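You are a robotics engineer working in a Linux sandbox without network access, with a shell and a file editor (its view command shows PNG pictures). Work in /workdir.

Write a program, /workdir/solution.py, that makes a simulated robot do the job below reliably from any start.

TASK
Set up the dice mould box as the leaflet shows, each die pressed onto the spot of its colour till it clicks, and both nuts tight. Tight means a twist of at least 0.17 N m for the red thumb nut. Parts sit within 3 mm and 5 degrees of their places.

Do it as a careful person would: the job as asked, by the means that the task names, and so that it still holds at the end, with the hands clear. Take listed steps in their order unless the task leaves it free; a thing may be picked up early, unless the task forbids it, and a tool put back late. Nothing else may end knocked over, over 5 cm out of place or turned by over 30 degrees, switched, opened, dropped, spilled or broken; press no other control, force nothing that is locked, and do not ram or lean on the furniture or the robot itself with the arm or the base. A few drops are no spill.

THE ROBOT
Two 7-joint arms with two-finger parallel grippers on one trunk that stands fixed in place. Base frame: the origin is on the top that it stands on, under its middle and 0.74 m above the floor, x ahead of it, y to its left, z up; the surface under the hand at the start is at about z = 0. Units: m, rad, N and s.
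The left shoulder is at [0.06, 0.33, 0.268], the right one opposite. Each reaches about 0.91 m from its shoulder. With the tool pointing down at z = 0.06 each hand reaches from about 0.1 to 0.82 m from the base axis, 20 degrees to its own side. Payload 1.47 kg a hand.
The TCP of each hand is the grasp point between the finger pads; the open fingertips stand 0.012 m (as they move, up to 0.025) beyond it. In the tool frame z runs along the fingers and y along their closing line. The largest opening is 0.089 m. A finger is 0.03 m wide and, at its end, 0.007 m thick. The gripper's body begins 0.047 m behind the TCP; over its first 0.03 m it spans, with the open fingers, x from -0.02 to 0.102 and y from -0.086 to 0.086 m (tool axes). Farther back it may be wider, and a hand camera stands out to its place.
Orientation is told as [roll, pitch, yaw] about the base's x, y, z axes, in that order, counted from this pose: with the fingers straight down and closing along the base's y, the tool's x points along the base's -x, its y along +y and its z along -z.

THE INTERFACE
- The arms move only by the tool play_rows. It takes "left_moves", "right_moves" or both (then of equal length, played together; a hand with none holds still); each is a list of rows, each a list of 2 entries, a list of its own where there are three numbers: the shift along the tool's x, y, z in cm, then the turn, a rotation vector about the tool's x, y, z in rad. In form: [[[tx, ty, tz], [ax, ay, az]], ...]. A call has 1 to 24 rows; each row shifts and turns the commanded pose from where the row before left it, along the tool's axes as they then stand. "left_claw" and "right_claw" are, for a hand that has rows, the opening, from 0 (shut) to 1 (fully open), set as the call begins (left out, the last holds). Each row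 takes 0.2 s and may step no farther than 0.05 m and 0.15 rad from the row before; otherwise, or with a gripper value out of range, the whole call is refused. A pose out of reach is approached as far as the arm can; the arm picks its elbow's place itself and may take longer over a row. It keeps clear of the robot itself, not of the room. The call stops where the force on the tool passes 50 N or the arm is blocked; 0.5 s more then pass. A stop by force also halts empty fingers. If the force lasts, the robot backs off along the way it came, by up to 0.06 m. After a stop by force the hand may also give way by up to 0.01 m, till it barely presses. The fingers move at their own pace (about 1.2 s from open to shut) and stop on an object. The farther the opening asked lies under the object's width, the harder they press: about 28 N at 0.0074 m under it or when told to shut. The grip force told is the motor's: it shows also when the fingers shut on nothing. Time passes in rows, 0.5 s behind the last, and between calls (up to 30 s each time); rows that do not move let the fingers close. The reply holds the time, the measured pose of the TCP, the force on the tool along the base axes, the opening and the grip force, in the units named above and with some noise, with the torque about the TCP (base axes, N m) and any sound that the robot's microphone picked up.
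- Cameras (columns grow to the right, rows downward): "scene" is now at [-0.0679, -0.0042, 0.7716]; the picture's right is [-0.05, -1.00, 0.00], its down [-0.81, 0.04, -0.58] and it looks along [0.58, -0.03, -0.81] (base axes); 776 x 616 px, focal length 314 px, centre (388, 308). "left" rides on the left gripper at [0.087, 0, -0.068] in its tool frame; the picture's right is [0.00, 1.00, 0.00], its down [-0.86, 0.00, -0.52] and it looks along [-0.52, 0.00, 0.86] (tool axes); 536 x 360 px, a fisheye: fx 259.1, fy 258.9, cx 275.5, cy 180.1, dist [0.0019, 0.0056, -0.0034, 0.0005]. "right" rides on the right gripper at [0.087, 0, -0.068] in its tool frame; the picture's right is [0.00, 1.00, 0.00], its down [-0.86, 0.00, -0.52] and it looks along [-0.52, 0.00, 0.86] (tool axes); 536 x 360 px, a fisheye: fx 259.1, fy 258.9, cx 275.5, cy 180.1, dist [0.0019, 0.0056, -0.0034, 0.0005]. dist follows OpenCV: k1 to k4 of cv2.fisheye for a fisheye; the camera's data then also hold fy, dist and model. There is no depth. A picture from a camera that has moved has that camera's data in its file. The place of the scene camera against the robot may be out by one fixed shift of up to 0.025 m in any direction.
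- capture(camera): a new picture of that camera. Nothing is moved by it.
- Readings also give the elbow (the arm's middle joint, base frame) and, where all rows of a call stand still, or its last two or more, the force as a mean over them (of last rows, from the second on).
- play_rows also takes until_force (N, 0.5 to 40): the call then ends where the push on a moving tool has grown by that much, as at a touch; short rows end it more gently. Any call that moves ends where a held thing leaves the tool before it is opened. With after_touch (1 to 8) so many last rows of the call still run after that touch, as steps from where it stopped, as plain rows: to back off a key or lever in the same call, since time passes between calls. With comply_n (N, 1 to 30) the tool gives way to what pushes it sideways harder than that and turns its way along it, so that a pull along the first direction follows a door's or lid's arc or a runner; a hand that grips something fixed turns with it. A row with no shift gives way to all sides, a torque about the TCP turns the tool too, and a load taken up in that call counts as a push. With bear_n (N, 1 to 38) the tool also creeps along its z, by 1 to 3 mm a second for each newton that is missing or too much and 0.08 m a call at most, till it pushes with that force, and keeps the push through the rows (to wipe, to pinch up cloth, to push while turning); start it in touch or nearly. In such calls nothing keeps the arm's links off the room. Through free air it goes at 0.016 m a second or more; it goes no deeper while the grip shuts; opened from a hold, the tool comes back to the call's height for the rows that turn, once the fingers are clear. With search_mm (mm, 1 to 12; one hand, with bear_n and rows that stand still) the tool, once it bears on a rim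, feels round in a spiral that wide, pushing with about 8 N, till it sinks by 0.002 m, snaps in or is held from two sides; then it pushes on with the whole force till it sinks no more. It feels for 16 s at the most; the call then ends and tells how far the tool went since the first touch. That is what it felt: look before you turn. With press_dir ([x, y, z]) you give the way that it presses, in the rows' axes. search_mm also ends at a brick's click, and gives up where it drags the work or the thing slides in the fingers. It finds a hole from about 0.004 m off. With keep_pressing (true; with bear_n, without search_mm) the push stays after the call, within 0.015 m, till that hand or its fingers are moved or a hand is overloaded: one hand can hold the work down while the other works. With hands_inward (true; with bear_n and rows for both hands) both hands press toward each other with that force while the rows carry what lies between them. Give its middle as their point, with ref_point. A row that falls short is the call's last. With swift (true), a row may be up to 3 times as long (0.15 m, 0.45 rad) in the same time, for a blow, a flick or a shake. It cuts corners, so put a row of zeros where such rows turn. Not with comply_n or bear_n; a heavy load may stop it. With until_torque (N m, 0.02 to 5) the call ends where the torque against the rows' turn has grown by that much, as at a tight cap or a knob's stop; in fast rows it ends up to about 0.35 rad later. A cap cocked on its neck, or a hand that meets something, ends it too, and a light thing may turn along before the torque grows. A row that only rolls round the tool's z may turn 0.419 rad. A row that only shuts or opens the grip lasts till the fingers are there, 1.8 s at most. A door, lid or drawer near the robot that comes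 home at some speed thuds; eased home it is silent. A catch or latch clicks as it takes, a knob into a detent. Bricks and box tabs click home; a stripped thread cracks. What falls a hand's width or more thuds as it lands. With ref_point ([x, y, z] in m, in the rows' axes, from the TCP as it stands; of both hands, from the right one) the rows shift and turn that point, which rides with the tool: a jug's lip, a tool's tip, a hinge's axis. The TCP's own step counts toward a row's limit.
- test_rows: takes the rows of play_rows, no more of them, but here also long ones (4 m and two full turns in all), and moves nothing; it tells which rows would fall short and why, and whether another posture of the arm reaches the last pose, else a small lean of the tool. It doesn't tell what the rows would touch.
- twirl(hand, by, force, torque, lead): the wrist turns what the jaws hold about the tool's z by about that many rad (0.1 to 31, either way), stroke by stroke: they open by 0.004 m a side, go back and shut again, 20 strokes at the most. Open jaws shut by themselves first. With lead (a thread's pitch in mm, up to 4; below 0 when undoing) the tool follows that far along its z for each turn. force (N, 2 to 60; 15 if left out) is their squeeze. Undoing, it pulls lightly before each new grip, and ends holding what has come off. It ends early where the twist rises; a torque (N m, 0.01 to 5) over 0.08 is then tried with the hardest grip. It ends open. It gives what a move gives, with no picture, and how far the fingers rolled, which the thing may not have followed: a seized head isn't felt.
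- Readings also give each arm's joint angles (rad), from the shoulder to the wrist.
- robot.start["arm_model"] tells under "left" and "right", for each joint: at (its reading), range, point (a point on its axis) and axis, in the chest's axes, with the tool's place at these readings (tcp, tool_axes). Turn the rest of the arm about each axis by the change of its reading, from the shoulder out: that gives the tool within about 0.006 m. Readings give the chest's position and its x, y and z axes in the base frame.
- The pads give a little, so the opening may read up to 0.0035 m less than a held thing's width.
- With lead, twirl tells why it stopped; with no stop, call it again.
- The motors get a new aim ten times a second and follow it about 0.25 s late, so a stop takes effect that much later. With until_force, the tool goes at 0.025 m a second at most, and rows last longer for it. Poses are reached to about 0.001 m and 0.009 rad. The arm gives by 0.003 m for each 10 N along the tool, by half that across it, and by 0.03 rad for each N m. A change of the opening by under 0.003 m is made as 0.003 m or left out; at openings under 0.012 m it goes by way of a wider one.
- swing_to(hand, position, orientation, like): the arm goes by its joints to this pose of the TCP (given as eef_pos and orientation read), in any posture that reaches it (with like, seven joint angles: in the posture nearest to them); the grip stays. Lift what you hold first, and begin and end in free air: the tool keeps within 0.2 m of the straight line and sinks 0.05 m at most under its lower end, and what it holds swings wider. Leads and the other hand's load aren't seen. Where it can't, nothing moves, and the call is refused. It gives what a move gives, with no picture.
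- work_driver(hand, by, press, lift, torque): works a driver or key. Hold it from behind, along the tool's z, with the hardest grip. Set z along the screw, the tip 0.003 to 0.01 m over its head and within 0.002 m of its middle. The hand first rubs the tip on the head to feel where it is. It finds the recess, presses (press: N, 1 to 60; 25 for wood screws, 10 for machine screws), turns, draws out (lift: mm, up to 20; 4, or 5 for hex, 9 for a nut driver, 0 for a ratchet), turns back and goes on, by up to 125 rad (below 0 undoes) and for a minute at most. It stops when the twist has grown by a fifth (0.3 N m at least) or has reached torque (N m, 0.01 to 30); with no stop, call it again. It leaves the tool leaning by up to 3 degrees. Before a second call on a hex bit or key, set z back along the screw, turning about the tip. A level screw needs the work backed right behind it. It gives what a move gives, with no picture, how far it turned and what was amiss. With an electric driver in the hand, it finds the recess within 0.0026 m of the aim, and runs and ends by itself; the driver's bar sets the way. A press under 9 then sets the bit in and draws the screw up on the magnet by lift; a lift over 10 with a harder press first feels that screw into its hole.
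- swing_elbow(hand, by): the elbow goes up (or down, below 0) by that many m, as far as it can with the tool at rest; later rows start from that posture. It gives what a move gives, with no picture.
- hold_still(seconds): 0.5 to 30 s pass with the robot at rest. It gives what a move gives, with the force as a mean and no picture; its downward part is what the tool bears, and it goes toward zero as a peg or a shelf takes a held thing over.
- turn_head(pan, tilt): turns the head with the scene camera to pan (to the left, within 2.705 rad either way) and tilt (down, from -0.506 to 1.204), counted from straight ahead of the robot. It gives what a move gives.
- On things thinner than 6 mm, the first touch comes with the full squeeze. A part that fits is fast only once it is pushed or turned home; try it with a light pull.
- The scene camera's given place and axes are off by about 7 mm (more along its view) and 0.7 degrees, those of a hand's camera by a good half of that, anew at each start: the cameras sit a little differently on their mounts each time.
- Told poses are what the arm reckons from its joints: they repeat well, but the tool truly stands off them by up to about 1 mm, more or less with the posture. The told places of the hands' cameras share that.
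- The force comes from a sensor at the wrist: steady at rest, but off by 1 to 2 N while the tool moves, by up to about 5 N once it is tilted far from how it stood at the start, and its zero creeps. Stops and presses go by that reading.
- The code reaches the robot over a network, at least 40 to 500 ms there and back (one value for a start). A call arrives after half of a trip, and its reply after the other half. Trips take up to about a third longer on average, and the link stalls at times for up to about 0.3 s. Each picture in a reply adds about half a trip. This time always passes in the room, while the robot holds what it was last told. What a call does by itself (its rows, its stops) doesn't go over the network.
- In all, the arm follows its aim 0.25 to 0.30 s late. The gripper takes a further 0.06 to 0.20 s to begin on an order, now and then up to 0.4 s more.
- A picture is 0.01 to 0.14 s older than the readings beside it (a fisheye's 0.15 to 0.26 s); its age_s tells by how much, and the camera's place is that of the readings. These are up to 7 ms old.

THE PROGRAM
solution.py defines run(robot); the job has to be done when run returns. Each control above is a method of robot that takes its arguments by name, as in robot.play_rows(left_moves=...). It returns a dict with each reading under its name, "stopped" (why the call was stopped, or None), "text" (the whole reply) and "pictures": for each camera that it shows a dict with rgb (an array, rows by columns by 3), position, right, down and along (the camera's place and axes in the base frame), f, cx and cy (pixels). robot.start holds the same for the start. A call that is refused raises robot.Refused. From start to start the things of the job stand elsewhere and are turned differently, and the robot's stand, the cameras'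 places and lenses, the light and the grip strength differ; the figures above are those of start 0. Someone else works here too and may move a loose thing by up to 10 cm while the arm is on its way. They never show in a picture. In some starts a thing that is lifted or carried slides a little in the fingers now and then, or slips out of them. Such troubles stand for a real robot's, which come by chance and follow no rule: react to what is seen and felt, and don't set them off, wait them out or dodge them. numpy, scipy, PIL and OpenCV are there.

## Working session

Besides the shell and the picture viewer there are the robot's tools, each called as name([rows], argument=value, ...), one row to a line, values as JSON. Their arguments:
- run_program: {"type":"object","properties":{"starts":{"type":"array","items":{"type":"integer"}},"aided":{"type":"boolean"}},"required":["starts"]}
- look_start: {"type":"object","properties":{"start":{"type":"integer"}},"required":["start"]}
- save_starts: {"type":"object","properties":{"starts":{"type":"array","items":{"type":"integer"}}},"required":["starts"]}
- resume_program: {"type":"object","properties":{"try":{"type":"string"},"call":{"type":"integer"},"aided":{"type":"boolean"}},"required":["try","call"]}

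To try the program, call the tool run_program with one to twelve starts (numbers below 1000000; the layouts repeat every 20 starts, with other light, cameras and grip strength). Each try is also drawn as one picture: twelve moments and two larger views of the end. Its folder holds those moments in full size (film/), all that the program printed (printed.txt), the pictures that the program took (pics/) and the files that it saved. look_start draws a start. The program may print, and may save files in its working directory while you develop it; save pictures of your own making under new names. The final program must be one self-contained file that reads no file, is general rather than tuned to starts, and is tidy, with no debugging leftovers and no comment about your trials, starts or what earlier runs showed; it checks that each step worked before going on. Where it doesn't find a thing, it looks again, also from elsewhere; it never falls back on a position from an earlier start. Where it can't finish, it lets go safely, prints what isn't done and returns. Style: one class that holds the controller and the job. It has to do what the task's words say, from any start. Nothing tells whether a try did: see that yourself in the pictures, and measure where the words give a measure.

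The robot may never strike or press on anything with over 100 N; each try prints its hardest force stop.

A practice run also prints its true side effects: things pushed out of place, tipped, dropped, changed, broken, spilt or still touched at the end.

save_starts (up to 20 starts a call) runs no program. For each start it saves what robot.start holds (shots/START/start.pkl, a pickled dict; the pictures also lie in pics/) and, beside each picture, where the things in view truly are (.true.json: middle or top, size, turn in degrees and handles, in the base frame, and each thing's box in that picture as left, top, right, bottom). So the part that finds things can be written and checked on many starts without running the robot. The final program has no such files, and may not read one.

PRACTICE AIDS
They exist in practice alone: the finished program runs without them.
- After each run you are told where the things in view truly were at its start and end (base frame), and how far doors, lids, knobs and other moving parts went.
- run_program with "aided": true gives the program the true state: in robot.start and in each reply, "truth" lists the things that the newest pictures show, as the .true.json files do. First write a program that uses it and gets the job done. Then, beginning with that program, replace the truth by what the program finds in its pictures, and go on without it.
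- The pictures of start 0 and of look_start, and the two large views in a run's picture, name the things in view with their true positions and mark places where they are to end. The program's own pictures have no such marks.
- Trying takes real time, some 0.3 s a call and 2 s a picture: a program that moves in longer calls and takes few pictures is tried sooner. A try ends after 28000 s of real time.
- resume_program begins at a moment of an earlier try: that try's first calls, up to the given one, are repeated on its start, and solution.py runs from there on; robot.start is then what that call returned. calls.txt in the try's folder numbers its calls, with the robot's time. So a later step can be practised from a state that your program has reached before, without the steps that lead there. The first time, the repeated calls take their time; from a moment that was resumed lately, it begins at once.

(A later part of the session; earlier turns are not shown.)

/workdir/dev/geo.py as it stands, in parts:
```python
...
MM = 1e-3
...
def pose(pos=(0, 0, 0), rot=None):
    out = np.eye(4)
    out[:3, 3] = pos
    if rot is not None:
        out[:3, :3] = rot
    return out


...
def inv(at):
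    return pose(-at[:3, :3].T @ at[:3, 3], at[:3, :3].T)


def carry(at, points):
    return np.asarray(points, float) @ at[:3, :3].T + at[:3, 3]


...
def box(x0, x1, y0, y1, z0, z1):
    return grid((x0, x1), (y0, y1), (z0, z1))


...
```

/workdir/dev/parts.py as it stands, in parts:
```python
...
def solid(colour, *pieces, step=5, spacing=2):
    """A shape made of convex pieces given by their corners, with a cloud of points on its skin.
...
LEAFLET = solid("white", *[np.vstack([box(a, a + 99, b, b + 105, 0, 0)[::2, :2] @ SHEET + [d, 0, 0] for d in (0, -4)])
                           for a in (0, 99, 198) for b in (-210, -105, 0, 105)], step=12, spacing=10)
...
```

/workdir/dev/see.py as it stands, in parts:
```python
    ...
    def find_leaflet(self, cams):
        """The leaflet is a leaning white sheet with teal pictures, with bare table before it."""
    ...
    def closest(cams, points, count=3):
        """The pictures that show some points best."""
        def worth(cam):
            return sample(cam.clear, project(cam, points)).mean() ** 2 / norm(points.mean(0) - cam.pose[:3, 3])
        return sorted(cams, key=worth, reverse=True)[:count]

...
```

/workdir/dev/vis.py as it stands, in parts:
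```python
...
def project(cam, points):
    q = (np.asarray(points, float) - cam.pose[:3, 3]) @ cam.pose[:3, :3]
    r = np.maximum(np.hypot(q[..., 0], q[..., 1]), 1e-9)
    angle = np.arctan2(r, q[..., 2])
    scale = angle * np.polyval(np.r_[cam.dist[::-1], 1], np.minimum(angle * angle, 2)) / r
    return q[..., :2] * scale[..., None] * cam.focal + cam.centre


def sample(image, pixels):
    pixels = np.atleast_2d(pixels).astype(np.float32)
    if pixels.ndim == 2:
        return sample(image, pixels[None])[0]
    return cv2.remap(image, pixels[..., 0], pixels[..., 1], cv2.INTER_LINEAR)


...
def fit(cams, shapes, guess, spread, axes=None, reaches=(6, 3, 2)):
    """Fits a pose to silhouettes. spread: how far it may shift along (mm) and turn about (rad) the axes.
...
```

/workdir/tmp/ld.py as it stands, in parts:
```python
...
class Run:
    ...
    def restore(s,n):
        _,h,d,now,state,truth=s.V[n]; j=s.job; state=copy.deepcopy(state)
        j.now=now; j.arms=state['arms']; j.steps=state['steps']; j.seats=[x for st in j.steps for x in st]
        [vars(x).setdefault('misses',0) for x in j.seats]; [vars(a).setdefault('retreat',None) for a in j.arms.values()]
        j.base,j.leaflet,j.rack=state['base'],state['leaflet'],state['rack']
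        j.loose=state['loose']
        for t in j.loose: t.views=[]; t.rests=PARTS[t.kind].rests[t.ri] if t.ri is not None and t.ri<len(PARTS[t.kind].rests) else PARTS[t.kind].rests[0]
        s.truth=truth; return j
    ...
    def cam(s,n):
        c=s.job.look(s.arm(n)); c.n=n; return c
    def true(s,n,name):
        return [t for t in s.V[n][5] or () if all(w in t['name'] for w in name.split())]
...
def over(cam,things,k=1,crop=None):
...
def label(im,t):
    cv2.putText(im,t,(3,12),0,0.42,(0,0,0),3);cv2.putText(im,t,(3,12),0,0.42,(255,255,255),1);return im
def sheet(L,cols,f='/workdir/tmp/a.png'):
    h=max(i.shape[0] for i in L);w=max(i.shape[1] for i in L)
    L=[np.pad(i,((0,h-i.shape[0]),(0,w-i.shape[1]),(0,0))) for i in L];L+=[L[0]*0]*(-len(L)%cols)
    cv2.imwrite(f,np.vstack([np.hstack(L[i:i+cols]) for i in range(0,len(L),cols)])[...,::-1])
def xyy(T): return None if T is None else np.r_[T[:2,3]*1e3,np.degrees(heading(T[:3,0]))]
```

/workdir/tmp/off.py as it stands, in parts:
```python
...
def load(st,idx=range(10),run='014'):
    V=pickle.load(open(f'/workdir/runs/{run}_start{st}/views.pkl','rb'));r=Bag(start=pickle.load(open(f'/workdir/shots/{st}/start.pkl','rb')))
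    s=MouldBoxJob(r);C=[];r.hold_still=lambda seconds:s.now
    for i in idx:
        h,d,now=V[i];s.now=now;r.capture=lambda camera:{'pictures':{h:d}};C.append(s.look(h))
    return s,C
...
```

```bash
cd /workdir; sed -n 260,500p dev/job.py; cat dev/dbg.py
```

```text
        self.grip(hand, opening)
        touched = self.sink(hand, raised(tool, -5 * MM), 3)
        return self.tool(hand)[2, 3] - tool[2, 3] if touched else -np.inf

    def slot_in(self, hand, tool, entry):
        """Lowers a wall into its grooves. It pecks round for them, since a dragging wall would upset the posts."""
        for shift in np.array([(0, 0), (0, 0.7), (0, -0.7), (1.1, 0), (-1.1, 0), (0, 1.5), (0, -1.5)]) * MM:
            start = raised(tool @ pose([*shift, 0]), entry + 5 * MM)
            if self.move(hand, start, 4 * MM, until_force=4):
                return False
            self.trim(hand, start)
            bottom = raised(self.arms[hand].aim, -entry - 8 * MM)
            if not self.sink(hand, raised(bottom, entry - 4 * MM), 3):
                self.sink(hand, bottom, 5, 2.5 * MM)
            if self.tool(hand)[2, 3] - tool[2, 3] < entry - 16 * MM:
                return True
            self.lift(hand, start[2, 3] - self.tool(hand)[2, 3], 6 * MM)
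        return False

    def lower_in(self, hand, tool, entry):
        """Lowers a part into its seat, feeling for the mouth if it lands on the rim; tells whether it went in."""
        def height():
            return self.tool(hand)[2, 3] - tool[2, 3]

        clicks = self.clicks
        if self.move(hand, raised(tool, entry + 5 * MM), 4 * MM, until_force=5):
            return False
        self.trim(hand, raised(tool, entry + 5 * MM))
        bottom = raised(self.arms[hand].aim, -entry - 5 * MM)
        touched = self.sink(hand, raised(bottom, max(entry - 8 * MM, -3 * MM)), 4)
        for _ in range(3):
            if not touched:
                here = self.arms[hand].aim
                self.sink(hand, raised(here, bottom[2, 3] - 3 * MM - here[2, 3]), 5, 2.5 * MM)
            before = height()
            if before < 3.3 * MM or self.clicks > clicks:
                return True
            held = self.play(hand, [self.arms[hand].aim] * 2, expect="", bear_n=8, search_mm=3)
            self.arms[hand].aim, touched = self.tool(hand), False
            if before - height() < MM:
                return held and before < 4.5 * MM
        return height() < 3.3 * MM or self.clicks > clicks

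    def put_in(self, hand, seat):
        """Sets the load into its seat."""
        part, load, clicks = PARTS[seat.kind], self.arms[hand].load, self.clicks
        goal, wall = self.seating(hand, seat, load.hold, self.obstacles()).goal, "wall" in seat.kind
        hover = 0.045 if seat.kind in SPOTS else part.entry + 0.022
        self.travel(hand, raised(self.base @ goal @ inv(load.hold), hover))
        for attempt in range(3):
            cam = self.look(hand)
            if not self.refit_base([cam]):
                raise RuntimeError("the base is not where it was")
            if wall or not self.refit_load(hand, [cam]) or attempt:
                cams = [cam] + self.side_view(hand)
                if not self.refit_load(hand, cams) and cams[1:]:
                    raise RuntimeError(f"the {seat.kind} part sits askew in the fingers")
            tool = self.base @ goal @ inv(load.hold)
            if (self.slot_in if wall else self.lower_in)(hand, tool, part.entry):
                break
            self.move(hand, raised(tool, hover), 0.015)
        else:
            raise RuntimeError(f"the {seat.kind} part does not go into its seat")
        if seat.kind in SPOTS and self.clicks == clicks:
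            self.press(hand, 20)
        if seat.kind in SPOTS and self.clicks > clicks:
            seat.filled = goal
        above = max(self.tool(hand)[2, 3] - tool[2, 3], 0)
        top = np.r_[(self.tool(hand) @ load.hold)[:2, 3], goal[2, 3] + part.shape.points[:, 2].max()]
        self.let_go(hand, max(load.width + 6 * MM, 12 * MM), 0.035)
        home = seat.filled is not None or self.press_home(hand, seat, goal, top, above)
        seat.filled = goal if home else None
        self.lift(hand, 0.03)
        if not home:
            raise RuntimeError(f"the {seat.kind} part is not home")

    def press_home(self, hand, seat, goal, top, above):
        """Makes sure that a part that was let go is home, and presses it down with the fingertips if it is not."""
        clicks = self.clicks
        if seat.kind == "frame":
            self.lift(hand, 0.05)
            found = fit([self.look(hand)], [PARTS["frame"].shape], self.base @ goal, (2, 2, 2, 0.03, 0.03, 0.03))
            return found.score > 0.3 and norm(found.x[:3]) < 3 * MM and norm(found.x[3:]) < 0.04
        if seat.kind == "nut":
            return abs(self.feel_top(hand, top, above, 12 * MM)) < 2.5 * MM
        if seat.kind in SPOTS:
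            for force in (36, 42, 46):
                there = abs(self.feel_top(hand, top, above)) < 3.3 * MM
                if there and self.clicks == clicks:
                    self.press(hand, force)
                if self.clicks > clicks or not there:
                    return self.clicks > clicks
            seat.doubtful = True
            return True
        for _ in range(4):
            height = self.feel_top(hand, top, above)
            if height < 0.6 * MM:
                break
            self.press(hand, 12)
            above = height
        return -4 * MM < height < 0.6 * MM

    def fill(self, seat):
        """Takes a part to a seat, or as near as a place on the table from where it can go on."""
        hand = self.fetch(seat)
        for passes in range(3):
            load = self.arms[hand].load
            if load.ready and self.seating(hand, seat, load.hold, self.obstacles()).cost < 12:
                return self.put_in(hand, seat)
            meeting = passes < 2 and (not load.upright or "wall" in seat.kind) and self.plan_meeting(hand)
            if not meeting:
                self.misses.append(load.taken)
                return self.set_down(hand)
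            self.hand_over(hand, meeting)
            hand = OTHER[hand]

    def turn_nut(self, seat, turns):
        """Turns a nut down by at most so many turns; gives the turns made and whether it came tight."""
        part, points = PARTS["nut"], self.obstacles(seat)
        hand, grip = min(itertools.product(HANDS, part.grips),
                         key=lambda way: self.strain(way[0], self.base @ seat.filled @ way[1], 0.04, points))
        self.park(OTHER[hand])
        self.travel(hand, raised(self.base @ seat.filled @ grip, 0.045), 0.04)
        found = fit([self.look(hand)], [part.shape], self.base @ seat.filled, (2, 2, 0.3, 0, 0, 0))
        if found.score < 0.25:
            seat.filled = None
            raise RuntimeError("a nut is not on its rod")
        self.move(hand, raised(found.pose @ grip, 0.015))
        self.trim(hand, raised(found.pose @ grip, 0.015))
        self.approach(hand, raised(self.arms[hand].aim, -0.015))
        made, stop = 0, ""
        while turns - made > 0.05 and not stop:
            stop = self.call("twirl", hand=hand, by=min(turns - made, 3) * 2 * np.pi, force=15, torque=NUT_TORQUE, lead=THREAD_PITCH)
            made += max(self.now["fingers rolled"] / 2 / np.pi, 0 if stop else 0.1)
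        self.arms[hand].aim = self.tool(hand)
        seat.filled = raised(seat.filled, -made * THREAD_PITCH * MM)
        self.let_go(hand, 0.04, 0.03)
        return made, "torque asked" in stop

    def tighten(self):
        """Runs one nut nearly down, so that the other cannot lever the frame up, then tightens them in turn."""
        first, second = self.steps[-1]
        if first.filled[2, 3] > first.pose[2, 3] - MM:
            self.turn_nut(first, THREAD_LENGTH / THREAD_PITCH - 1)
        firm = 0
        for seat in (second, first) * 3:
            made, tight = self.turn_nut(seat, 9)
            if not tight:
                raise RuntimeError("a nut does not come tight")
            firm = firm + 1 if made < 0.25 else 1
            if firm > 1 and seat is second or firm > 2:
                break
        self.tight = True

    # ------------------------------------------------------------------ the job

    def get_ready(self):
        """Finds the base and the leaflet, and calibrates both cameras."""
        for hand in HANDS:
            self.lift(hand, 0.37 - self.tool(hand)[2, 3], opening=0.0)
        for hand in HANDS:
            self.swing(hand, self.station(hand, *PARK))
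        cams = []
        for stations in (STATIONS, MORE_STATIONS):
            cams += self.tour(stations)
            self.find_leaflet(cams)
            self.find_base(cams)
            if self.base is not None and self.leaflet is not None:
                break
        if self.base is None:
            raise RuntimeError("the base cannot be found")
        for hand in HANDS:
            cams += self.calibrate(hand, cams)
            self.park(hand)
        cams = [self.without_fingers(self.mounted(cam)) for cam in cams]
        self.find_leaflet(cams)
        self.survey(self.seats[0].kind, cams)

    def free_hands(self):
        """Backs out of a block, sets down what the hands hold and parks them."""
        for hand, arm in self.arms.items():
            arm.aim, retreat, arm.retreat = self.tool(hand), arm.retreat, None
            if arm.load and self.width(hand) < 0.6 * arm.load.width:
                arm.load = None
            if retreat is not None:
                self.move(hand, retreat, 0.015)
        if all(arm.load for arm in self.arms.values()):
            giver = max(HANDS, key=lambda hand: not self.arms[hand].load.ready)
            self.let_go(giver, self.arms[giver].load.width + 12 * MM)
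        for hand in sorted(HANDS, key=lambda hand: self.arms[hand].load is not None):
            arm = self.arms[hand]
            if arm.aim[2, 3] < 0.2 and self.in_reach(hand, [backed(arm.aim, 0.04)]):
                self.move(hand, backed(arm.aim, 0.04), 0.015)
            if arm.load:
                self.set_down(hand)
            self.park(hand)

    def give_up(self):
        """Leaves the hands empty and clear as best it can."""
        for _ in range(3):
            try:
                return self.free_hands()
            except RuntimeError as setback:
                print("Setback:", setback)

    def next_seat(self):
        return next((seat for seat in self.seats if seat.filled is None), None)

    def work(self):
        """Does the leaflet's steps in their order; after a setback it looks at everything afresh."""
        rounds, troubled = 0, False
        while not self.tight and rounds < sum(seat.filled is not None for seat in self.seats) + SPARE_ROUNDS:
            seat, rounds = self.next_seat(), rounds + 1
            try:
                if self.free_table is None:
                    self.get_ready()
                elif troubled:
                    self.free_hands()
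                    self.survey(seat.kind if seat else "nut", wary=bool(seat and seat.misses % 3 == 2))
                    seat = self.next_seat()
                troubled = False
                self.fill(seat) if seat else self.tighten()
            except RuntimeError as setback:
                print("Setback:", setback)
                troubled = True
        self.give_up()
        missing = [f"the {seat.kind} part" for seat in self.seats if seat.filled is None]
        missing += [f"the click of the {seat.kind} die" for seat in self.seats if seat.doubtful]
        missing += ["tightening the nuts"] * (not self.tight)
        print(f"Not done: {', '.join(missing)}." if missing else "Done.")


def run(robot):
    MouldBoxJob(robot).work()


import pickle, sys, time, traceback
np.set_printoptions(precision=1, suppress=True, linewidth=200)
LOG = open("log.txt", "w")
SAVE = True
SPARE_ROUNDS = 10
def log(*a): print(*a, file=LOG, flush=True)
def xyz(T): return (T[:3, 3] * 1e3)
Plain = MouldBoxJob
class MouldBoxJob(Plain):
    depth = 0; ncall = 0; npic = 0
    def t(s): return "%4d %6.1f" % (s.ncall, s.now["time_s"]) + "  " * s.depth
    def call(s, control, **k):
        stop = Plain.call(s, control, **k); s.ncall += 1
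        if control == "hold_still" and "heard" not in s.now: return stop
        h = k.get("hand") or ("left" if "left_moves" in k else "right")
        o = {a: v for a, v in k.items() if not a.endswith(("_moves", "position", "orientation", "like", "hand"))}
        log(s.t(), ".", control[:5], h[0], len(k.get(h + "_moves", ())), " ".join("%s=%.2g" % (a[-5:], v) for a, v in o.items()), xyz(s.tool(h)), "F", s.force(h), "w%.1f" % (s.width(h) * 1e3),
            stop[:110], s.now.get("heard", ""), s.now.get("fingers rolled", ""), "q" + ",".join("%.1f" % v for v in s.joints(h)[:6]) if control == "swing_to" or "blocked" in stop or len(k.get(h + "_moves", ())) > 13 else "")
        return stop
    def in_reach(s, hand, poses):
        r = Plain.in_reach(s, hand, poses); s.ncall += 1
        if not r: log(s.t(), "test fails", hand, xyz(poses[-1]), "top %.2f" % max(p[2, 3] for p in poses))
        return r
    def look(s, hand):
        raw = {}
        robot = s.robot
        def capture(camera):
            raw.update(robot.capture(camera=camera)); return raw
        s.robot = Bag(capture=capture)
        s.robot.hold_still = robot.hold_still; s.robot.Refused = robot.Refused
        try: cam = Plain.look(s, hand)
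        finally: s.robot = robot
        s.ncall += 1; s.npic += 1; cam.n = s.npic
        if SAVE:
            d = dict(raw["pictures"][hand]); d["rgb"] = cv2.imencode(".webp", d["rgb"], [cv2.IMWRITE_WEBP_QUALITY, 101])[1]
            now = {k: v for k, v in s.now.items() if k not in ("pictures", "text")}
            def plain(t): return Bag(**{k: v for k, v in vars(t).items() if k not in ("rests", "views")}, ri=next((i for i, r in enumerate(PARTS[t.kind].rests) if r is t.rests), None))
            state = dict(arms=s.arms, steps=s.steps, base=s.base, leaflet=s.leaflet, rack=s.rack, loose=[plain(t) for t in s.loose])
            with open("views%d.pkl" % (s.npic // 60), "ab") as f: pickle.dump((s.npic, hand, d, now, state, raw.get("truth")), f)
        s.truth = raw.get("truth")
        log(s.t(), "pic", s.npic, hand)
        return cam
    def true_in(s, kind, near):
        T = [np.array(t["centre"]) for t in getattr(s, "truth", None) or () if all(w in t["name"] for w in kind.split()) and "centre" in t]
        return (min(T, key=lambda p: norm(p - near)) - near) * 1e3 if T else ""
    def take_stock(s, cams):
        r = Plain.take_stock(s, cams)
        log(s.t(), "stock", " | ".join("%s %s %.2f z%.1f" % (t.kind, (carry(t.pose, PARTS[t.kind].middle) * 1e3).round().astype(int), t.score, t.pose[2, 2]) for t in s.loose)); return r
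    def inspect(s, hand, thing):
        p = carry(thing.pose, PARTS[thing.kind].middle)
        try: Plain.inspect(s, hand, thing)
        finally:
            q = carry(thing.pose, PARTS[thing.kind].middle); log(s.t(), "inspect", thing.kind, "%.2f" % thing.score, (q - p) * 1e3, "truth", s.true_in(thing.kind, q))
    def refit_load(s, hand, cams):
        f = Plain.refit_load(s, hand, cams); l = s.arms[hand].load
        log(s.t(), "load", l.kind, len(cams), f, "|".join("%.2f %s" % (g.score, g.x * 1e3) for g in LAST[-(3 if cams[1:] or l.kind == "frame" else 1):]), "truth", s.true_in(l.kind, carry(s.tool(hand) @ l.hold, PARTS[l.kind].middle))); return f
    def refit_base(s, cams, spread=2.0):
        b = s.base; r = Plain.refit_base(s, cams, spread)
        log(s.t(), "base", r, "%.2f" % LAST[-1].score, xyz(s.base) - xyz(b), "%.1f" % (wrap(heading(s.base[:3, 0]) - heading(b[:3, 0])) * 1e3)); return r
    def side_view(s, hand):
        t = time.process_time(); r = Plain.side_view(s, hand); log(s.t(), "side", len(r), "base %.2f" % LAST[-1].score, LAST[-1].x * 1e3, "cpu %.1f" % (time.process_time() - t)); return r
    def calibrate(s, hand, far):
        r = Plain.calibrate(s, hand, far); log(s.t(), "eye", hand, len(r), s.arms[hand].eye * 1e3, xyz(s.base), np.degrees(heading(s.base[:3, 0]))); return r
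    def choose(s, *a):
        w = Plain.choose(s, *a); log(s.t(), "choose", w.kind, w.hand, w.ready, "%.1f" % w.cost, xyz(w.tool), "open %.0f" % (w.opening * 1e3)); return w
    def plan_meeting(s, giver):
        t = time.process_time(); m = Plain.plan_meeting(s, giver); log(s.t(), "meeting", m and ("%.1f" % m.cost, xyz(m.offer), m.offer[:3, 2]), "cpu %.1f" % (time.process_time() - t)); return m
def traced(name):
    def method(s, *a, **k):
        log(s.t(), name, *[x if isinstance(x, (str, int, float)) else getattr(x, "kind", "") for x in a]); s.depth += 1
        try:
            r = getattr(Plain, name)(s, *a, **k)
            if r is not None: log(s.t(), name, "->", r)
            return r
        except RuntimeError as e:
            log(s.t(), "!!", name, e); raise
        finally: s.depth -= 1
    setattr(MouldBoxJob, name, method)
for name in "fill put_in hand_over set_down survey lower_in slot_in press feel_top turn_nut free_hands get_ready hunt".split(): traced(name)
LAST = [None]; plain_fit = fit
def fit(*a, **k):
    LAST.append(plain_fit(*a, **k)); del LAST[:-4]; return LAST[-1]
def run(robot):
    job = MouldBoxJob(robot)
    try: job.work()
    except Exception:
        log(traceback.format_exc()); print(traceback.format_exc()[-600:])
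    import resource
    print("t=%.0f calls=%d pics=%d cpu=%.0f mem=%.0f" % (job.now["time_s"], job.ncall, job.npic, time.process_time(), resource.getrusage(resource.RUSAGE_SELF).ru_maxrss / 1e3))
```

```bash
cd /workdir; cat tmp/ld.py tmp/z8.py tmp/z7.py tmp/mk2.sh tmp/ed.py tmp/lg.sh tmp/ev.sh; ls runs; ls shots | head -30
```

```text
import pickle,json,time,sys,glob,copy
exec("".join(open('/workdir/dev/'+f).read() for f in ("geo.py","vis.py","parts.py","ctl.py","see.py","job.py")))
np.set_printoptions(precision=1,suppress=True,linewidth=190)
class Run:
    def __init__(s,name):
        s.name=name; s.V={}
        for f in sorted(glob.glob(f'/workdir/runs/{name}/views*.pkl')):
            with open(f,'rb') as fh:
                while True:
                    try: v=pickle.load(fh)
                    except EOFError: break
                    s.V[v[0]]=v
        st=int(name.split('start')[1].split('_')[0])%20
        s.robot=Bag(start=pickle.load(open(f'/workdir/shots/{st}/start.pkl','rb')))
        s.job=MouldBoxJob(s.robot)
    def restore(s,n):
        _,h,d,now,state,truth=s.V[n]; j=s.job; state=copy.deepcopy(state)
        j.now=now; j.arms=state['arms']; j.steps=state['steps']; j.seats=[x for st in j.steps for x in st]
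        [vars(x).setdefault('misses',0) for x in j.seats]; [vars(a).setdefault('retreat',None) for a in j.arms.values()]
        j.base,j.leaflet,j.rack=state['base'],state['leaflet'],state['rack']
        j.loose=state['loose']
        for t in j.loose: t.views=[]; t.rests=PARTS[t.kind].rests[t.ri] if t.ri is not None and t.ri<len(PARTS[t.kind].rests) else PARTS[t.kind].rests[0]
        s.truth=truth; return j
    def arm(s,n):
        _,h,d,now,state,truth=s.V[n]; j=s.job; j.now=now
        d=dict(d); d['rgb']=cv2.imdecode(d['rgb'],1)
        j.robot=Bag(hold_still=lambda seconds:now,capture=lambda camera:{**now,'pictures':{h:d}}); return h
    def cam(s,n):
        c=s.job.look(s.arm(n)); c.n=n; return c
    def true(s,n,name):
        return [t for t in s.V[n][5] or () if all(w in t['name'] for w in name.split())]
    def pics(s,word):
        """picture numbers that precede log lines with a word"""
        out=[];last=0
        for l in open(f'/workdir/runs/{s.name}/log.txt'):
            w=l.split()
            if len(w)>3 and w[2]=='pic': last=int(w[3])
            elif len(w)>2 and w[2]==word: out.append((last,l.strip()))
        return out
def over(cam,things,k=1,crop=None):
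    im=(cv2.resize(cam.rgb**.8*(.6+.4*cam.clear[...,None]),None,fx=k,fy=k,interpolation=cv2.INTER_CUBIC).clip(0,1)*255).astype('uint8')
    for sh,T in things:
        P=carry(T,sh.points);a,b,t=outline(cam,P,sh)
        for p in ((project(cam,P[a]+t*(P[b]-P[a]))+.5)*k-.5)[::2 if k==1 else 1]:
            i,j=int(round(p[1])),int(round(p[0]))
            if 0<=i<im.shape[0] and 0<=j<im.shape[1]: im[i,j]=(255,0,255)
    if crop is not None:
        c=project(cam,crop[0]);r=crop[1];x,y=int(np.clip(c[0],r,536-r)),int(np.clip(c[1],r,360-r))
        im=im[(y-r)*k:(y+r)*k,(x-r)*k:(x+r)*k]
    return np.ascontiguousarray(im)
def label(im,t):
    cv2.putText(im,t,(3,12),0,0.42,(0,0,0),3);cv2.putText(im,t,(3,12),0,0.42,(255,255,255),1);return im
def sheet(L,cols,f='/workdir/tmp/a.png'):
    h=max(i.shape[0] for i in L);w=max(i.shape[1] for i in L)
    L=[np.pad(i,((0,h-i.shape[0]),(0,w-i.shape[1]),(0,0))) for i in L];L+=[L[0]*0]*(-len(L)%cols)
    cv2.imwrite(f,np.vstack([np.hstack(L[i:i+cols]) for i in range(0,len(L),cols)])[...,::-1])
def xyy(T): return None if T is None else np.r_[T[:2,3]*1e3,np.degrees(heading(T[:3,0]))]
exec(open('/workdir/tmp/ld.py').read())
r=Run('019_start11');L=[]
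j=r.restore(23);cams=[r.cam(n) for n in range(1,23)];j.find_leaflet(cams);lf=j.leaflet
f=fit(cams,[LEAFLET],lf,(6,6,0,0,0,.03));print(f.score,[(c.n,len(p.place),p.visible) for c,p in zip(cams,f.pairs) if p.visible])
for n in (3,4,9):
    L.append(label(over(cams[n-1],[(LEAFLET,lf)]),str(n)))
for n in (56,67):
    j=r.restore(n);c=r.cam(n);L.append(label(over(c,[(LEAFLET,lf)]),str(n)))
r=Run('019_start18');j=r.restore(23);cams=[r.cam(n) for n in range(1,23)]
for s in j.seats: s.filled=None
j.find_table(cams);j.find_rack(cams);j.take_stock(cams);P=j.things('post');print([(carry(t.pose,PARTS['post'].middle)*1e3,t.score,t.pose[2,2]) for t in P])
near=j.closest(cams,np.array([[.78,.39,.03]]),2)
L.append(np.hstack([label(over(c,[(PARTS['post'].shape,t.pose) for t in P],3,([.78,.39,.03],44)),str(c.n)) for c in near]))
sheet(L,2)
# stock benchmark: every recorded survey
exec(open('/workdir/tmp/ld.py').read())
for name in sys.argv[1:]:
    r=Run(name);last=0;seq=[];done=0
    lines=[l.split() for l in open(f'/workdir/runs/{name}/log.txt')]
    tours=[];cur=list(range(1,23))
    tours.append(cur)
    for i,w in enumerate(lines):
        if len(w)>2 and w[2]=='survey' and int(w[0])>90:
            ns=[]
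            for v in lines[i+1:]:
                if len(v)>3 and v[2]=='pic': ns.append(int(v[3]))
                if len(v)>2 and v[2]=='base': break
            tours.append(ns)
    for k,ns in enumerate(tours[:1]+tours[1:][:8][-3:]):
        if not ns or ns[-1]+(k==0) not in r.V: continue
        j=r.restore(23 if k==0 else ns[0]);t0=time.process_time()
        if k==0:
            for s in j.seats: s.filled=None
        cams=[r.cam(n) for n in ns]
        if k==0:
            old=j.leaflet;j.find_leaflet(cams);print(name,'leaflet',xyy(old),'->',xyy(j.leaflet))
        b=j.base;ok=j.refit_base(j.closest(cams,carry(j.base,PLATE.points)),4);fine=j.base;j.base=None;j.find_base(cams);coarse=j.base;j.base=fine
        j.rack=None;j.find_table(cams);j.find_rack(cams);j.take_stock(cams)
        T={}
        for n in ns:
            for t in r.V[n][5] or (): T[t['name'],tuple(t['centre'])]=t
        out=[]
        for t in j.loose:
            p=carry(t.pose,PARTS[t.kind].middle);c=[norm(np.array(x['centre'])-p)*1e3 for x in T.values() if all(w in x['name'] for w in t.kind.split()) and not(t.kind=='red' and 'nut' in x['name'])]
            e=min(c) if c else -1
            if e>4 or t.score<.35 or 'wall' in t.kind: out.append('%s %.2f e%.0f'%(t.kind,t.score,e))
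        miss=[k_ for k_ in PARTS if len(j.things(k_))!=j.needed(k_)]
        print('  ',ns[0],'base',ok,xyy(j.base)-xyy(b),'coarse',None if coarse is None else xyy(coarse)-xyy(b),'rack',xyy(j.rack),'|',', '.join(out),'| count off:',miss,'cpu %.0f'%(time.process_time()-t0))
# usage: mk2.sh drop starts...
d=$1; shift; export OMP_NUM_THREADS=1 OPENBLAS_NUM_THREADS=1
echo "$@" | tr ' ' '\n' | xargs -P2 -I{} sh -c "timeout 560 python /workdir/tmp/mock.py {} $d > /workdir/tmp/mo{}.txt 2>&1"
for s in "$@"; do uniq -c /workdir/tmp/mo$s.txt | tail -n 9 | cut -c1-160; done
def sub(f,a,b):
    f='/workdir/dev/'+f+'.py';s=open(f).read(); assert s.count(a)==1,(f,s.count(a),a); open(f,'w').write(s.replace(a,b))
def cut(f,a,b,new):
    f='/workdir/dev/'+f+'.py';s=open(f).read(); assert s.count(a)==1,(f,s.count(a),a); i=s.index(a);j=len(s) if b is None else s.index(b,i+1); open(f,'w').write(s[:i]+new+s[j:])
# usage: lg.sh run from to   (call numbers)
grep -v 'pic ' /workdir/runs/$1/log.txt | awk -v a=$2 -v b=$3 '$1>=a && $1<=b' | sed 's/play_ //; s/(.* hand): the force on the tool changed.* row.s line[^ ]*/TOUCH/; s/the force on the tool changed by as much as was asked; the commanded pose now.\{0,12\}/TOUCH/; s/stopped in//; s/it sank and bears again, or is held from two sides/SANK/; s/  */ /g' | cut -c1-${4:-150}
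# usage: ev.sh run [pattern]
grep -v ' \. \|pic \|stock' /workdir/runs/$1/log.txt | grep "${2:-.}" | sed 's/  */ /g' | cut -c1-130
002_start1
003_start18
004_start0
005_start0
006_start0
007_start0
008_start0
009_start0
010_start0
011_start0
012_start0
013_start11
013_start18
013_start2
013_start3
014_start0
014_start11
014_start14
014_start16
014_start18
014_start19
014_start2
014_start3
014_start5
014_start7
015_start0
015_start11
015_start18
015_start5
016_start5
017_start18
018_start0
018_start11
018_start14
018_start18
018_start3
018_start5
019_start0
019_start11
019_start14
019_start18
020_start18
021_start11
0
1
10
11
12
13
14
15
16
17
18
19
2
3
4
5
6
7
8
9
```

```bash
cd /workdir; python - <<'E'
import json,glob
for s in (0,11,18):
    fs=sorted(glob.glob(f'shots/{s}/pics/*scene*.true.json'))
    for f in fs:
        d=json.load(open(f))
        d=d if isinstance(d,list) else d.get('things',d)
        for t in d:
            if any(w in t['name'] for w in ('leaf','stand','rack','table','sheet')): print(s,t)
E
```

```text
(no output)
```

```bash
cd /workdir; export OMP_NUM_THREADS=1 OPENBLAS_NUM_THREADS=1; cat > tmp/z9.py <<'E'
exec(open('/workdir/tmp/ld.py').read())
def mk(W,a0,a1,tilt=30,th=4):
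    S=np.array([[-np.sin(np.radians(tilt)),0,np.cos(np.radians(tilt))],[0,1,0]])
    A=np.linspace(a0,a1,4);B=np.linspace(-W,W,5)
    return solid("white",*[np.vstack([box(a,aa,b,bb,0,0)[::2,:2]@S+[d,0,0] for d in (0,-th)]) for a,aa in zip(A,A[1:]) for b,bb in zip(B,B[1:])],step=60,spacing=10)
D=[]
for name in ('019_start11','019_start0','019_start18','019_start14'):
    r=Run(name);j=r.restore(23);cams=[r.cam(n) for n in range(1,23)];j.find_leaflet(cams);D.append((cams,j.leaflet));print(name,xyy(j.leaflet))
for W in (210,214,218,222,226):
  for tilt in (28,30,32):
    sh=mk(W,0,297,tilt)
    F=[fit(c,[sh],lf,(6,6,0,0,0,.03),reaches=(9,6,3,2)) for c,lf in D]
    print(W,tilt,[('%.2f'%f.score,(f.x[:2]*1e3).round(0).tolist()) for f in F])
E
timeout 500 python tmp/z9.py
```

```text
019_start11 [293.8 -18.2   1.8]
019_start0 [291.3  14.6  -2.6]
019_start18 [332.4 472.  -42.2]
019_start14 [298.7  39.5  -3.3]
210 28 [('0.26', [-0.0, -0.0]), ('0.21', [0.0, 1.0]), ('0.21', [-1.0, -0.0]), ('0.31', [0.0, -1.0])]
210 30 [('0.24', [0.0, -0.0]), ('0.23', [0.0, 0.0]), ('0.26', [-0.0, -0.0]), ('0.28', [-0.0, 0.0])]
210 32 [('0.24', [-0.0, -0.0]), ('0.22', [-0.0, -1.0]), ('0.21', [1.0, 0.0]), ('0.29', [-0.0, 0.0])]
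214 28 [('0.26', [-1.0, 0.0]), ('0.23', [-0.0, 6.0]), ('0.24', [-3.0, -2.0]), ('0.32', [-0.0, -3.0])]
214 30 [('0.27', [-0.0, -2.0]), ('0.23', [0.0, 5.0]), ('0.25', [-0.0, -3.0]), ('0.31', [-0.0, -3.0])]
214 32 [('0.25', [-1.0, 2.0]), ('0.21', [-0.0, 3.0]), ('0.22', [-0.0, -3.0]), ('0.31', [-0.0, -4.0])]
218 28 [('0.23', [-0.0, 5.0]), ('0.21', [-0.0, 1.0]), ('0.23', [-3.0, -2.0]), ('0.27', [-0.0, 1.0])]
218 30 [('0.23', [-1.0, 1.0]), ('0.23', [-1.0, 5.0]), ('0.24', [-0.0, -6.0]), ('0.30', [-1.0, -2.0])]
218 32 [('0.25', [-1.0, -3.0]), ('0.23', [-0.0, 6.0]), ('0.20', [-0.0, -5.0]), ('0.32', [-0.0, -2.0])]
222 28 [('0.22', [-0.0, 8.0]), ('0.21', [-0.0, -3.0]), ('0.22', [-3.0, -4.0]), ('0.27', [-0.0, 5.0])]
222 30 [('0.24', [-1.0, 6.0]), ('0.21', [-0.0, 0.0]), ('0.23', [-0.0, -7.0]), ('0.29', [-0.0, 5.0])]
222 32 [('0.22', [-1.0, 2.0]), ('0.22', [-1.0, 5.0]), ('0.18', [-1.0, -4.0]), ('0.29', [-1.0, 0.0])]
226 28 [('0.23', [-1.0, 12.0]), ('0.21', [0.0, -7.0]), ('0.20', [-3.0, -0.0]), ('0.27', [-0.0, 9.0])]
226 30 [('0.23', [-1.0, 9.0]), ('0.22', [-0.0, -4.0]), ('0.22', [-0.0, -8.0]), ('0.28', [-0.0, 9.0])]
226 32 [('0.22', [-1.0, 6.0]), ('0.21', [-1.0, -1.0]), ('0.18', [-1.0, -4.0]), ('0.29', [-0.0, 4.0])]
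```

```bash
cd /workdir; export OMP_NUM_THREADS=1 OPENBLAS_NUM_THREADS=1; cat > tmp/z10.py <<'E'
exec(open('/workdir/tmp/ld.py').read())
r=Run('019_start11');L=[]
j=r.restore(23);cams=[r.cam(n) for n in range(1,23)];j.find_leaflet(cams);lf=j.leaflet
f=fit(cams,[LEAFLET],lf,(6,6,0,0,0,.03));print(f.score,[(c.n,len(p.place),p.visible) for c,p in zip(cams,f.pairs) if p.visible])
for n in (3,4,8,9):
    L.append(label(over(cams[n-1],[(LEAFLET,lf)]),str(n)))
for n in (56,67):
    j=r.restore(n);c=r.cam(n);L.append(label(over(c,[(LEAFLET,lf)]),str(n)))
sheet(L,2)
E
timeout 500 python tmp/z10.py; ls shots/11 shots/11/pics; head -c 1500 shots/11/pics/*scene*.true.json
```

```text
0.2448049994816342 [(1, 2, 2), (2, 33, 36), (3, 27, 30), (4, 32, 63), (5, 18, 20), (6, 6, 6), (7, 26, 32), (8, 26, 32), (9, 23, 67), (10, 15, 23), (11, 24, 24), (12, 19, 20), (14, 14, 14), (15, 14, 14), (16, 23, 25), (17, 23, 29), (18, 6, 6), (19, 19, 22), (20, 4, 8), (21, 22, 22), (22, 3, 3)]
shots/11:
pics
start.pkl

shots/11/pics:
000_left.json
000_left.png
000_left.true.json
000_right.json
000_right.png
000_right.true.json
000_scene.json
000_scene.png
000_scene.true.json
{"time_s": 0.0, "things": [{"name": "mould base", "centre": [0.552, -0.134, 0.044], "size": [0.24, 0.13, 0.088], "yaw": -35.0, "tilt": 0, "foot_top_z": [0.0, 0.088], "box": [363, 254, 436, 335]}, {"name": "grooved post", "centre": [0.353, 0.013, 0.029], "size": [0.02, 0.02, 0.057], "yaw": 111.0, "tilt": 0, "foot_top_z": [0.0, 0.057], "box": [352, 347, 364, 366]}, {"name": "grooved post", "centre": [0.361, 0.072, 0.029], "size": [0.02, 0.02, 0.057], "yaw": 137.0, "tilt": 0, "foot_top_z": [0.0, 0.057], "box": [328, 347, 342, 366]}, {"name": "grooved post", "centre": [0.542, 0.366, 0.029], "size": [0.02, 0.02, 0.057], "yaw": 22.0, "tilt":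 0, "foot_top_z": [0.0, 0.057], "box": [219, 305, 236, 323]}, {"name": "grooved post", "centre": [0.572, 0.262, 0.029], "size": [0.02, 0.02, 0.057], "yaw": 5.0, "tilt": 0, "foot_top_z": [0.0, 0.057], "box": [259, 292, 272, 310]}, {"name": "long acrylic wall", "centre": [0.452, 0.15, 0.03], "size": [0.138, 0.004, 0.05], "yaw": 90.0, "tilt": 0, "foot_top_z": [0.005, 0.055], "box": [276, 323, 331, 338]}, {"name": "long acrylic wall", "centre": [0.508, 0.15, 0.03], "size": [0.138, 0.004, 0.05], "yaw": 90.0, "tilt": 0, "foot_top_z": [0.005, 0.055], "box": [277, 306, 330, 321]}, {"name": "short acrylic wall", "centre": [0.452, 0.285, 0.03], "size": [0.078, 0.004, 0.05], "yaw": 90.0, "tilt": 0, "foot_top_z": [0.005, 0.055], "box": [236, 330, 271, 343]}, {"name": "short acrylic wall", "centre": [0.508, 0.285, 0.03], "size": [0.078, 0.004, 0.05], "yaw": 
```

View /workdir/tmp/a.png

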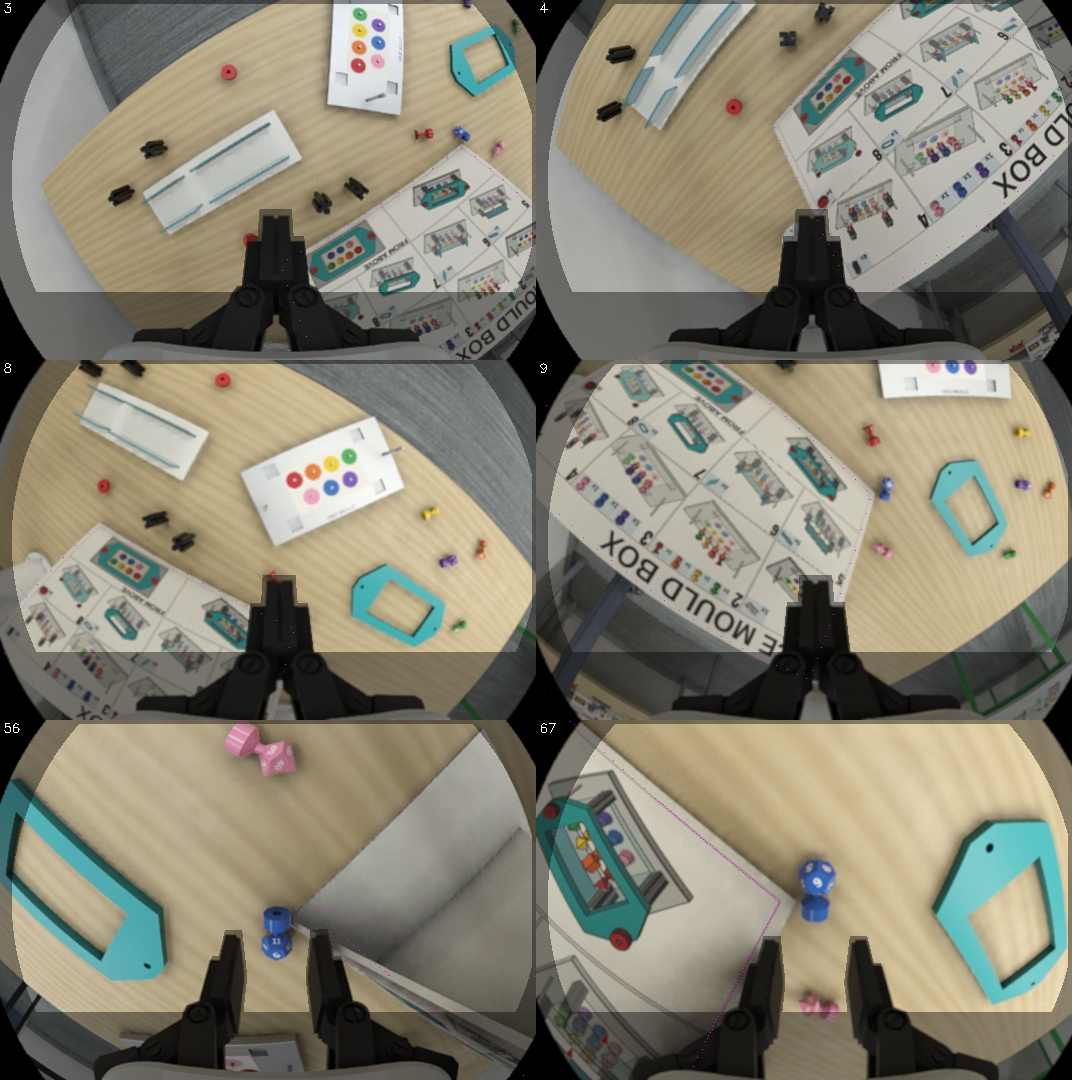

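```bash
cd /workdir; export OMP_NUM_THREADS=1 OPENBLAS_NUM_THREADS=1; python - <<'E'
import json
d=json.load(open('shots/11/pics/000_scene.true.json'))
print([t['name'] for t in d['things']])
E
cat > tmp/z11.py <<'E'
exec(open('/workdir/tmp/ld.py').read())
# top-down mosaics of the lower corners at z=0
L=[]
for name in ('019_start11','019_start0','019_start14'):
    r=Run(name);j=r.restore(23);cams=[r.cam(n) for n in range(1,23)];j.find_leaflet(cams);lf=j.leaflet
    for side in (1,-1):
        c0=carry(lf,[0,.21*side,0])
        for c in j.closest(cams,c0[None],2):
            u=np.arange(-40,40,.3)*MM
            P=np.stack(np.broadcast_arrays(-u[:,None],side*.21-u[None,:],0.),-1)
            im=(sample(c.rgb,project(c,carry(lf,P))).clip(0,1)**.8*255).astype('uint8')
            for k in range(-30,31,10):
                p=int((k+40)/.3); im[p,::(2 if k==0 else 8)]=(255,0,255); im[::(2 if k==0 else 8),p]=(255,0,255)
            L.append(label(np.ascontiguousarray(im),'%s %d %d'%(name[9:],side,c.n)))
sheet(L,4)
E
timeout 500 python tmp/z11.py
```

```text
['mould base', 'grooved post', 'grooved post', 'grooved post', 'grooved post', 'long acrylic wall', 'long acrylic wall', 'short acrylic wall', 'short acrylic wall', 'clamp frame', 'red four-sided die', 'orange six-sided die', 'yellow eight-sided die', 'green ten-sided die', 'pink percentile die', 'blue twelve-sided die']
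```

View /workdir/tmp/a.png

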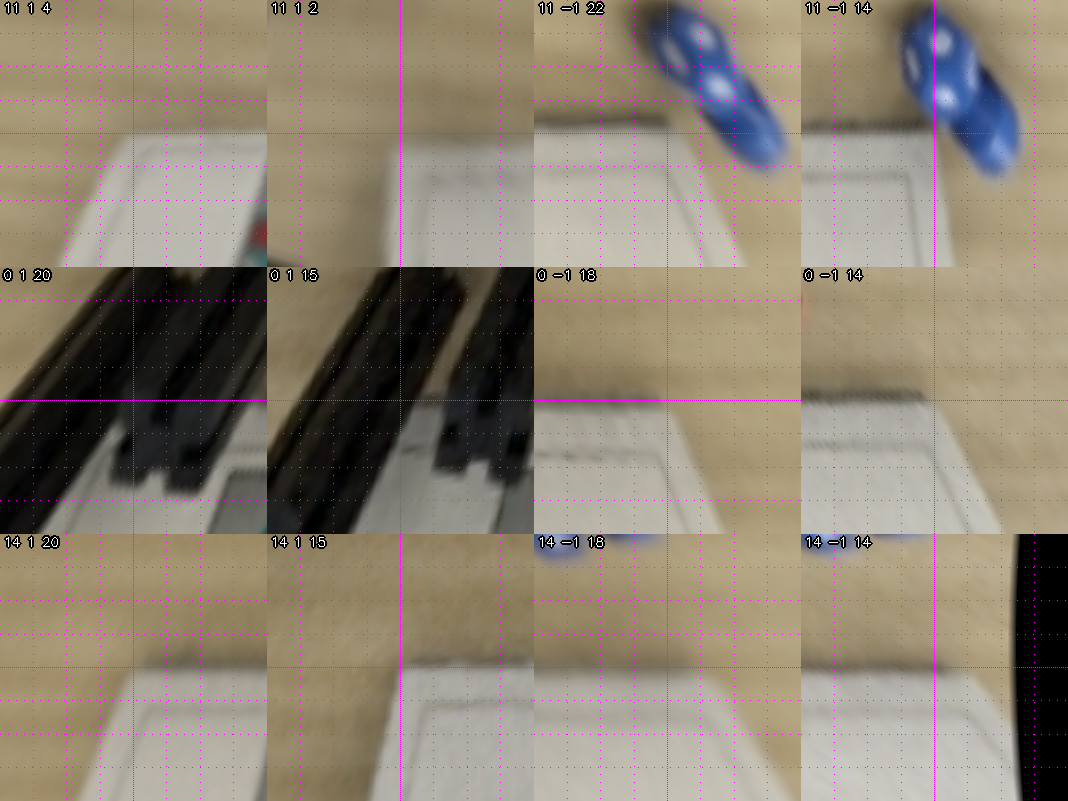

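```bash
cd /workdir; export OMP_NUM_THREADS=1 OPENBLAS_NUM_THREADS=1; cat > tmp/z11.py <<'E'
exec(open('/workdir/tmp/ld.py').read())
L=[]
for name in ('019_start11','019_start14'):
    r=Run(name);j=r.restore(23);cams=[r.cam(n) for n in range(1,23)];j.find_leaflet(cams);lf=j.leaflet
    ns=[n for n in r.V if n<150 and r.V[n][2]['position'][2]<.24]
    allc=[r.cam(n) for n in ns]
    for side in (1,-1):
        c0=carry(lf,[0,.21*side,0])
        for c in j.closest(allc,c0[None],4):
            u=np.arange(-40,40,.3)*MM
            P=np.stack(np.broadcast_arrays(-u[:,None],side*.21-u[None,:],0.),-1)
            im=(sample(c.rgb,project(c,carry(lf,P))).clip(0,1)**.8*255).astype('uint8')
            for k in range(-30,31,10):
                p=int((k+40)/.3); im[p,::(2 if k==0 else 8)]=(255,0,255); im[::(2 if k==0 else 8),p]=(255,0,255)
            L.append(label(np.ascontiguousarray(im),'%s %d %d %s'%(name[9:],side,c.n,(carry(inv(lf),c.pose[:3,3])*1e3-[0,210*side,0]).round().astype(int))))
sheet(L,4)
E
timeout 500 python tmp/z11.py
```

```text
(no output)
```

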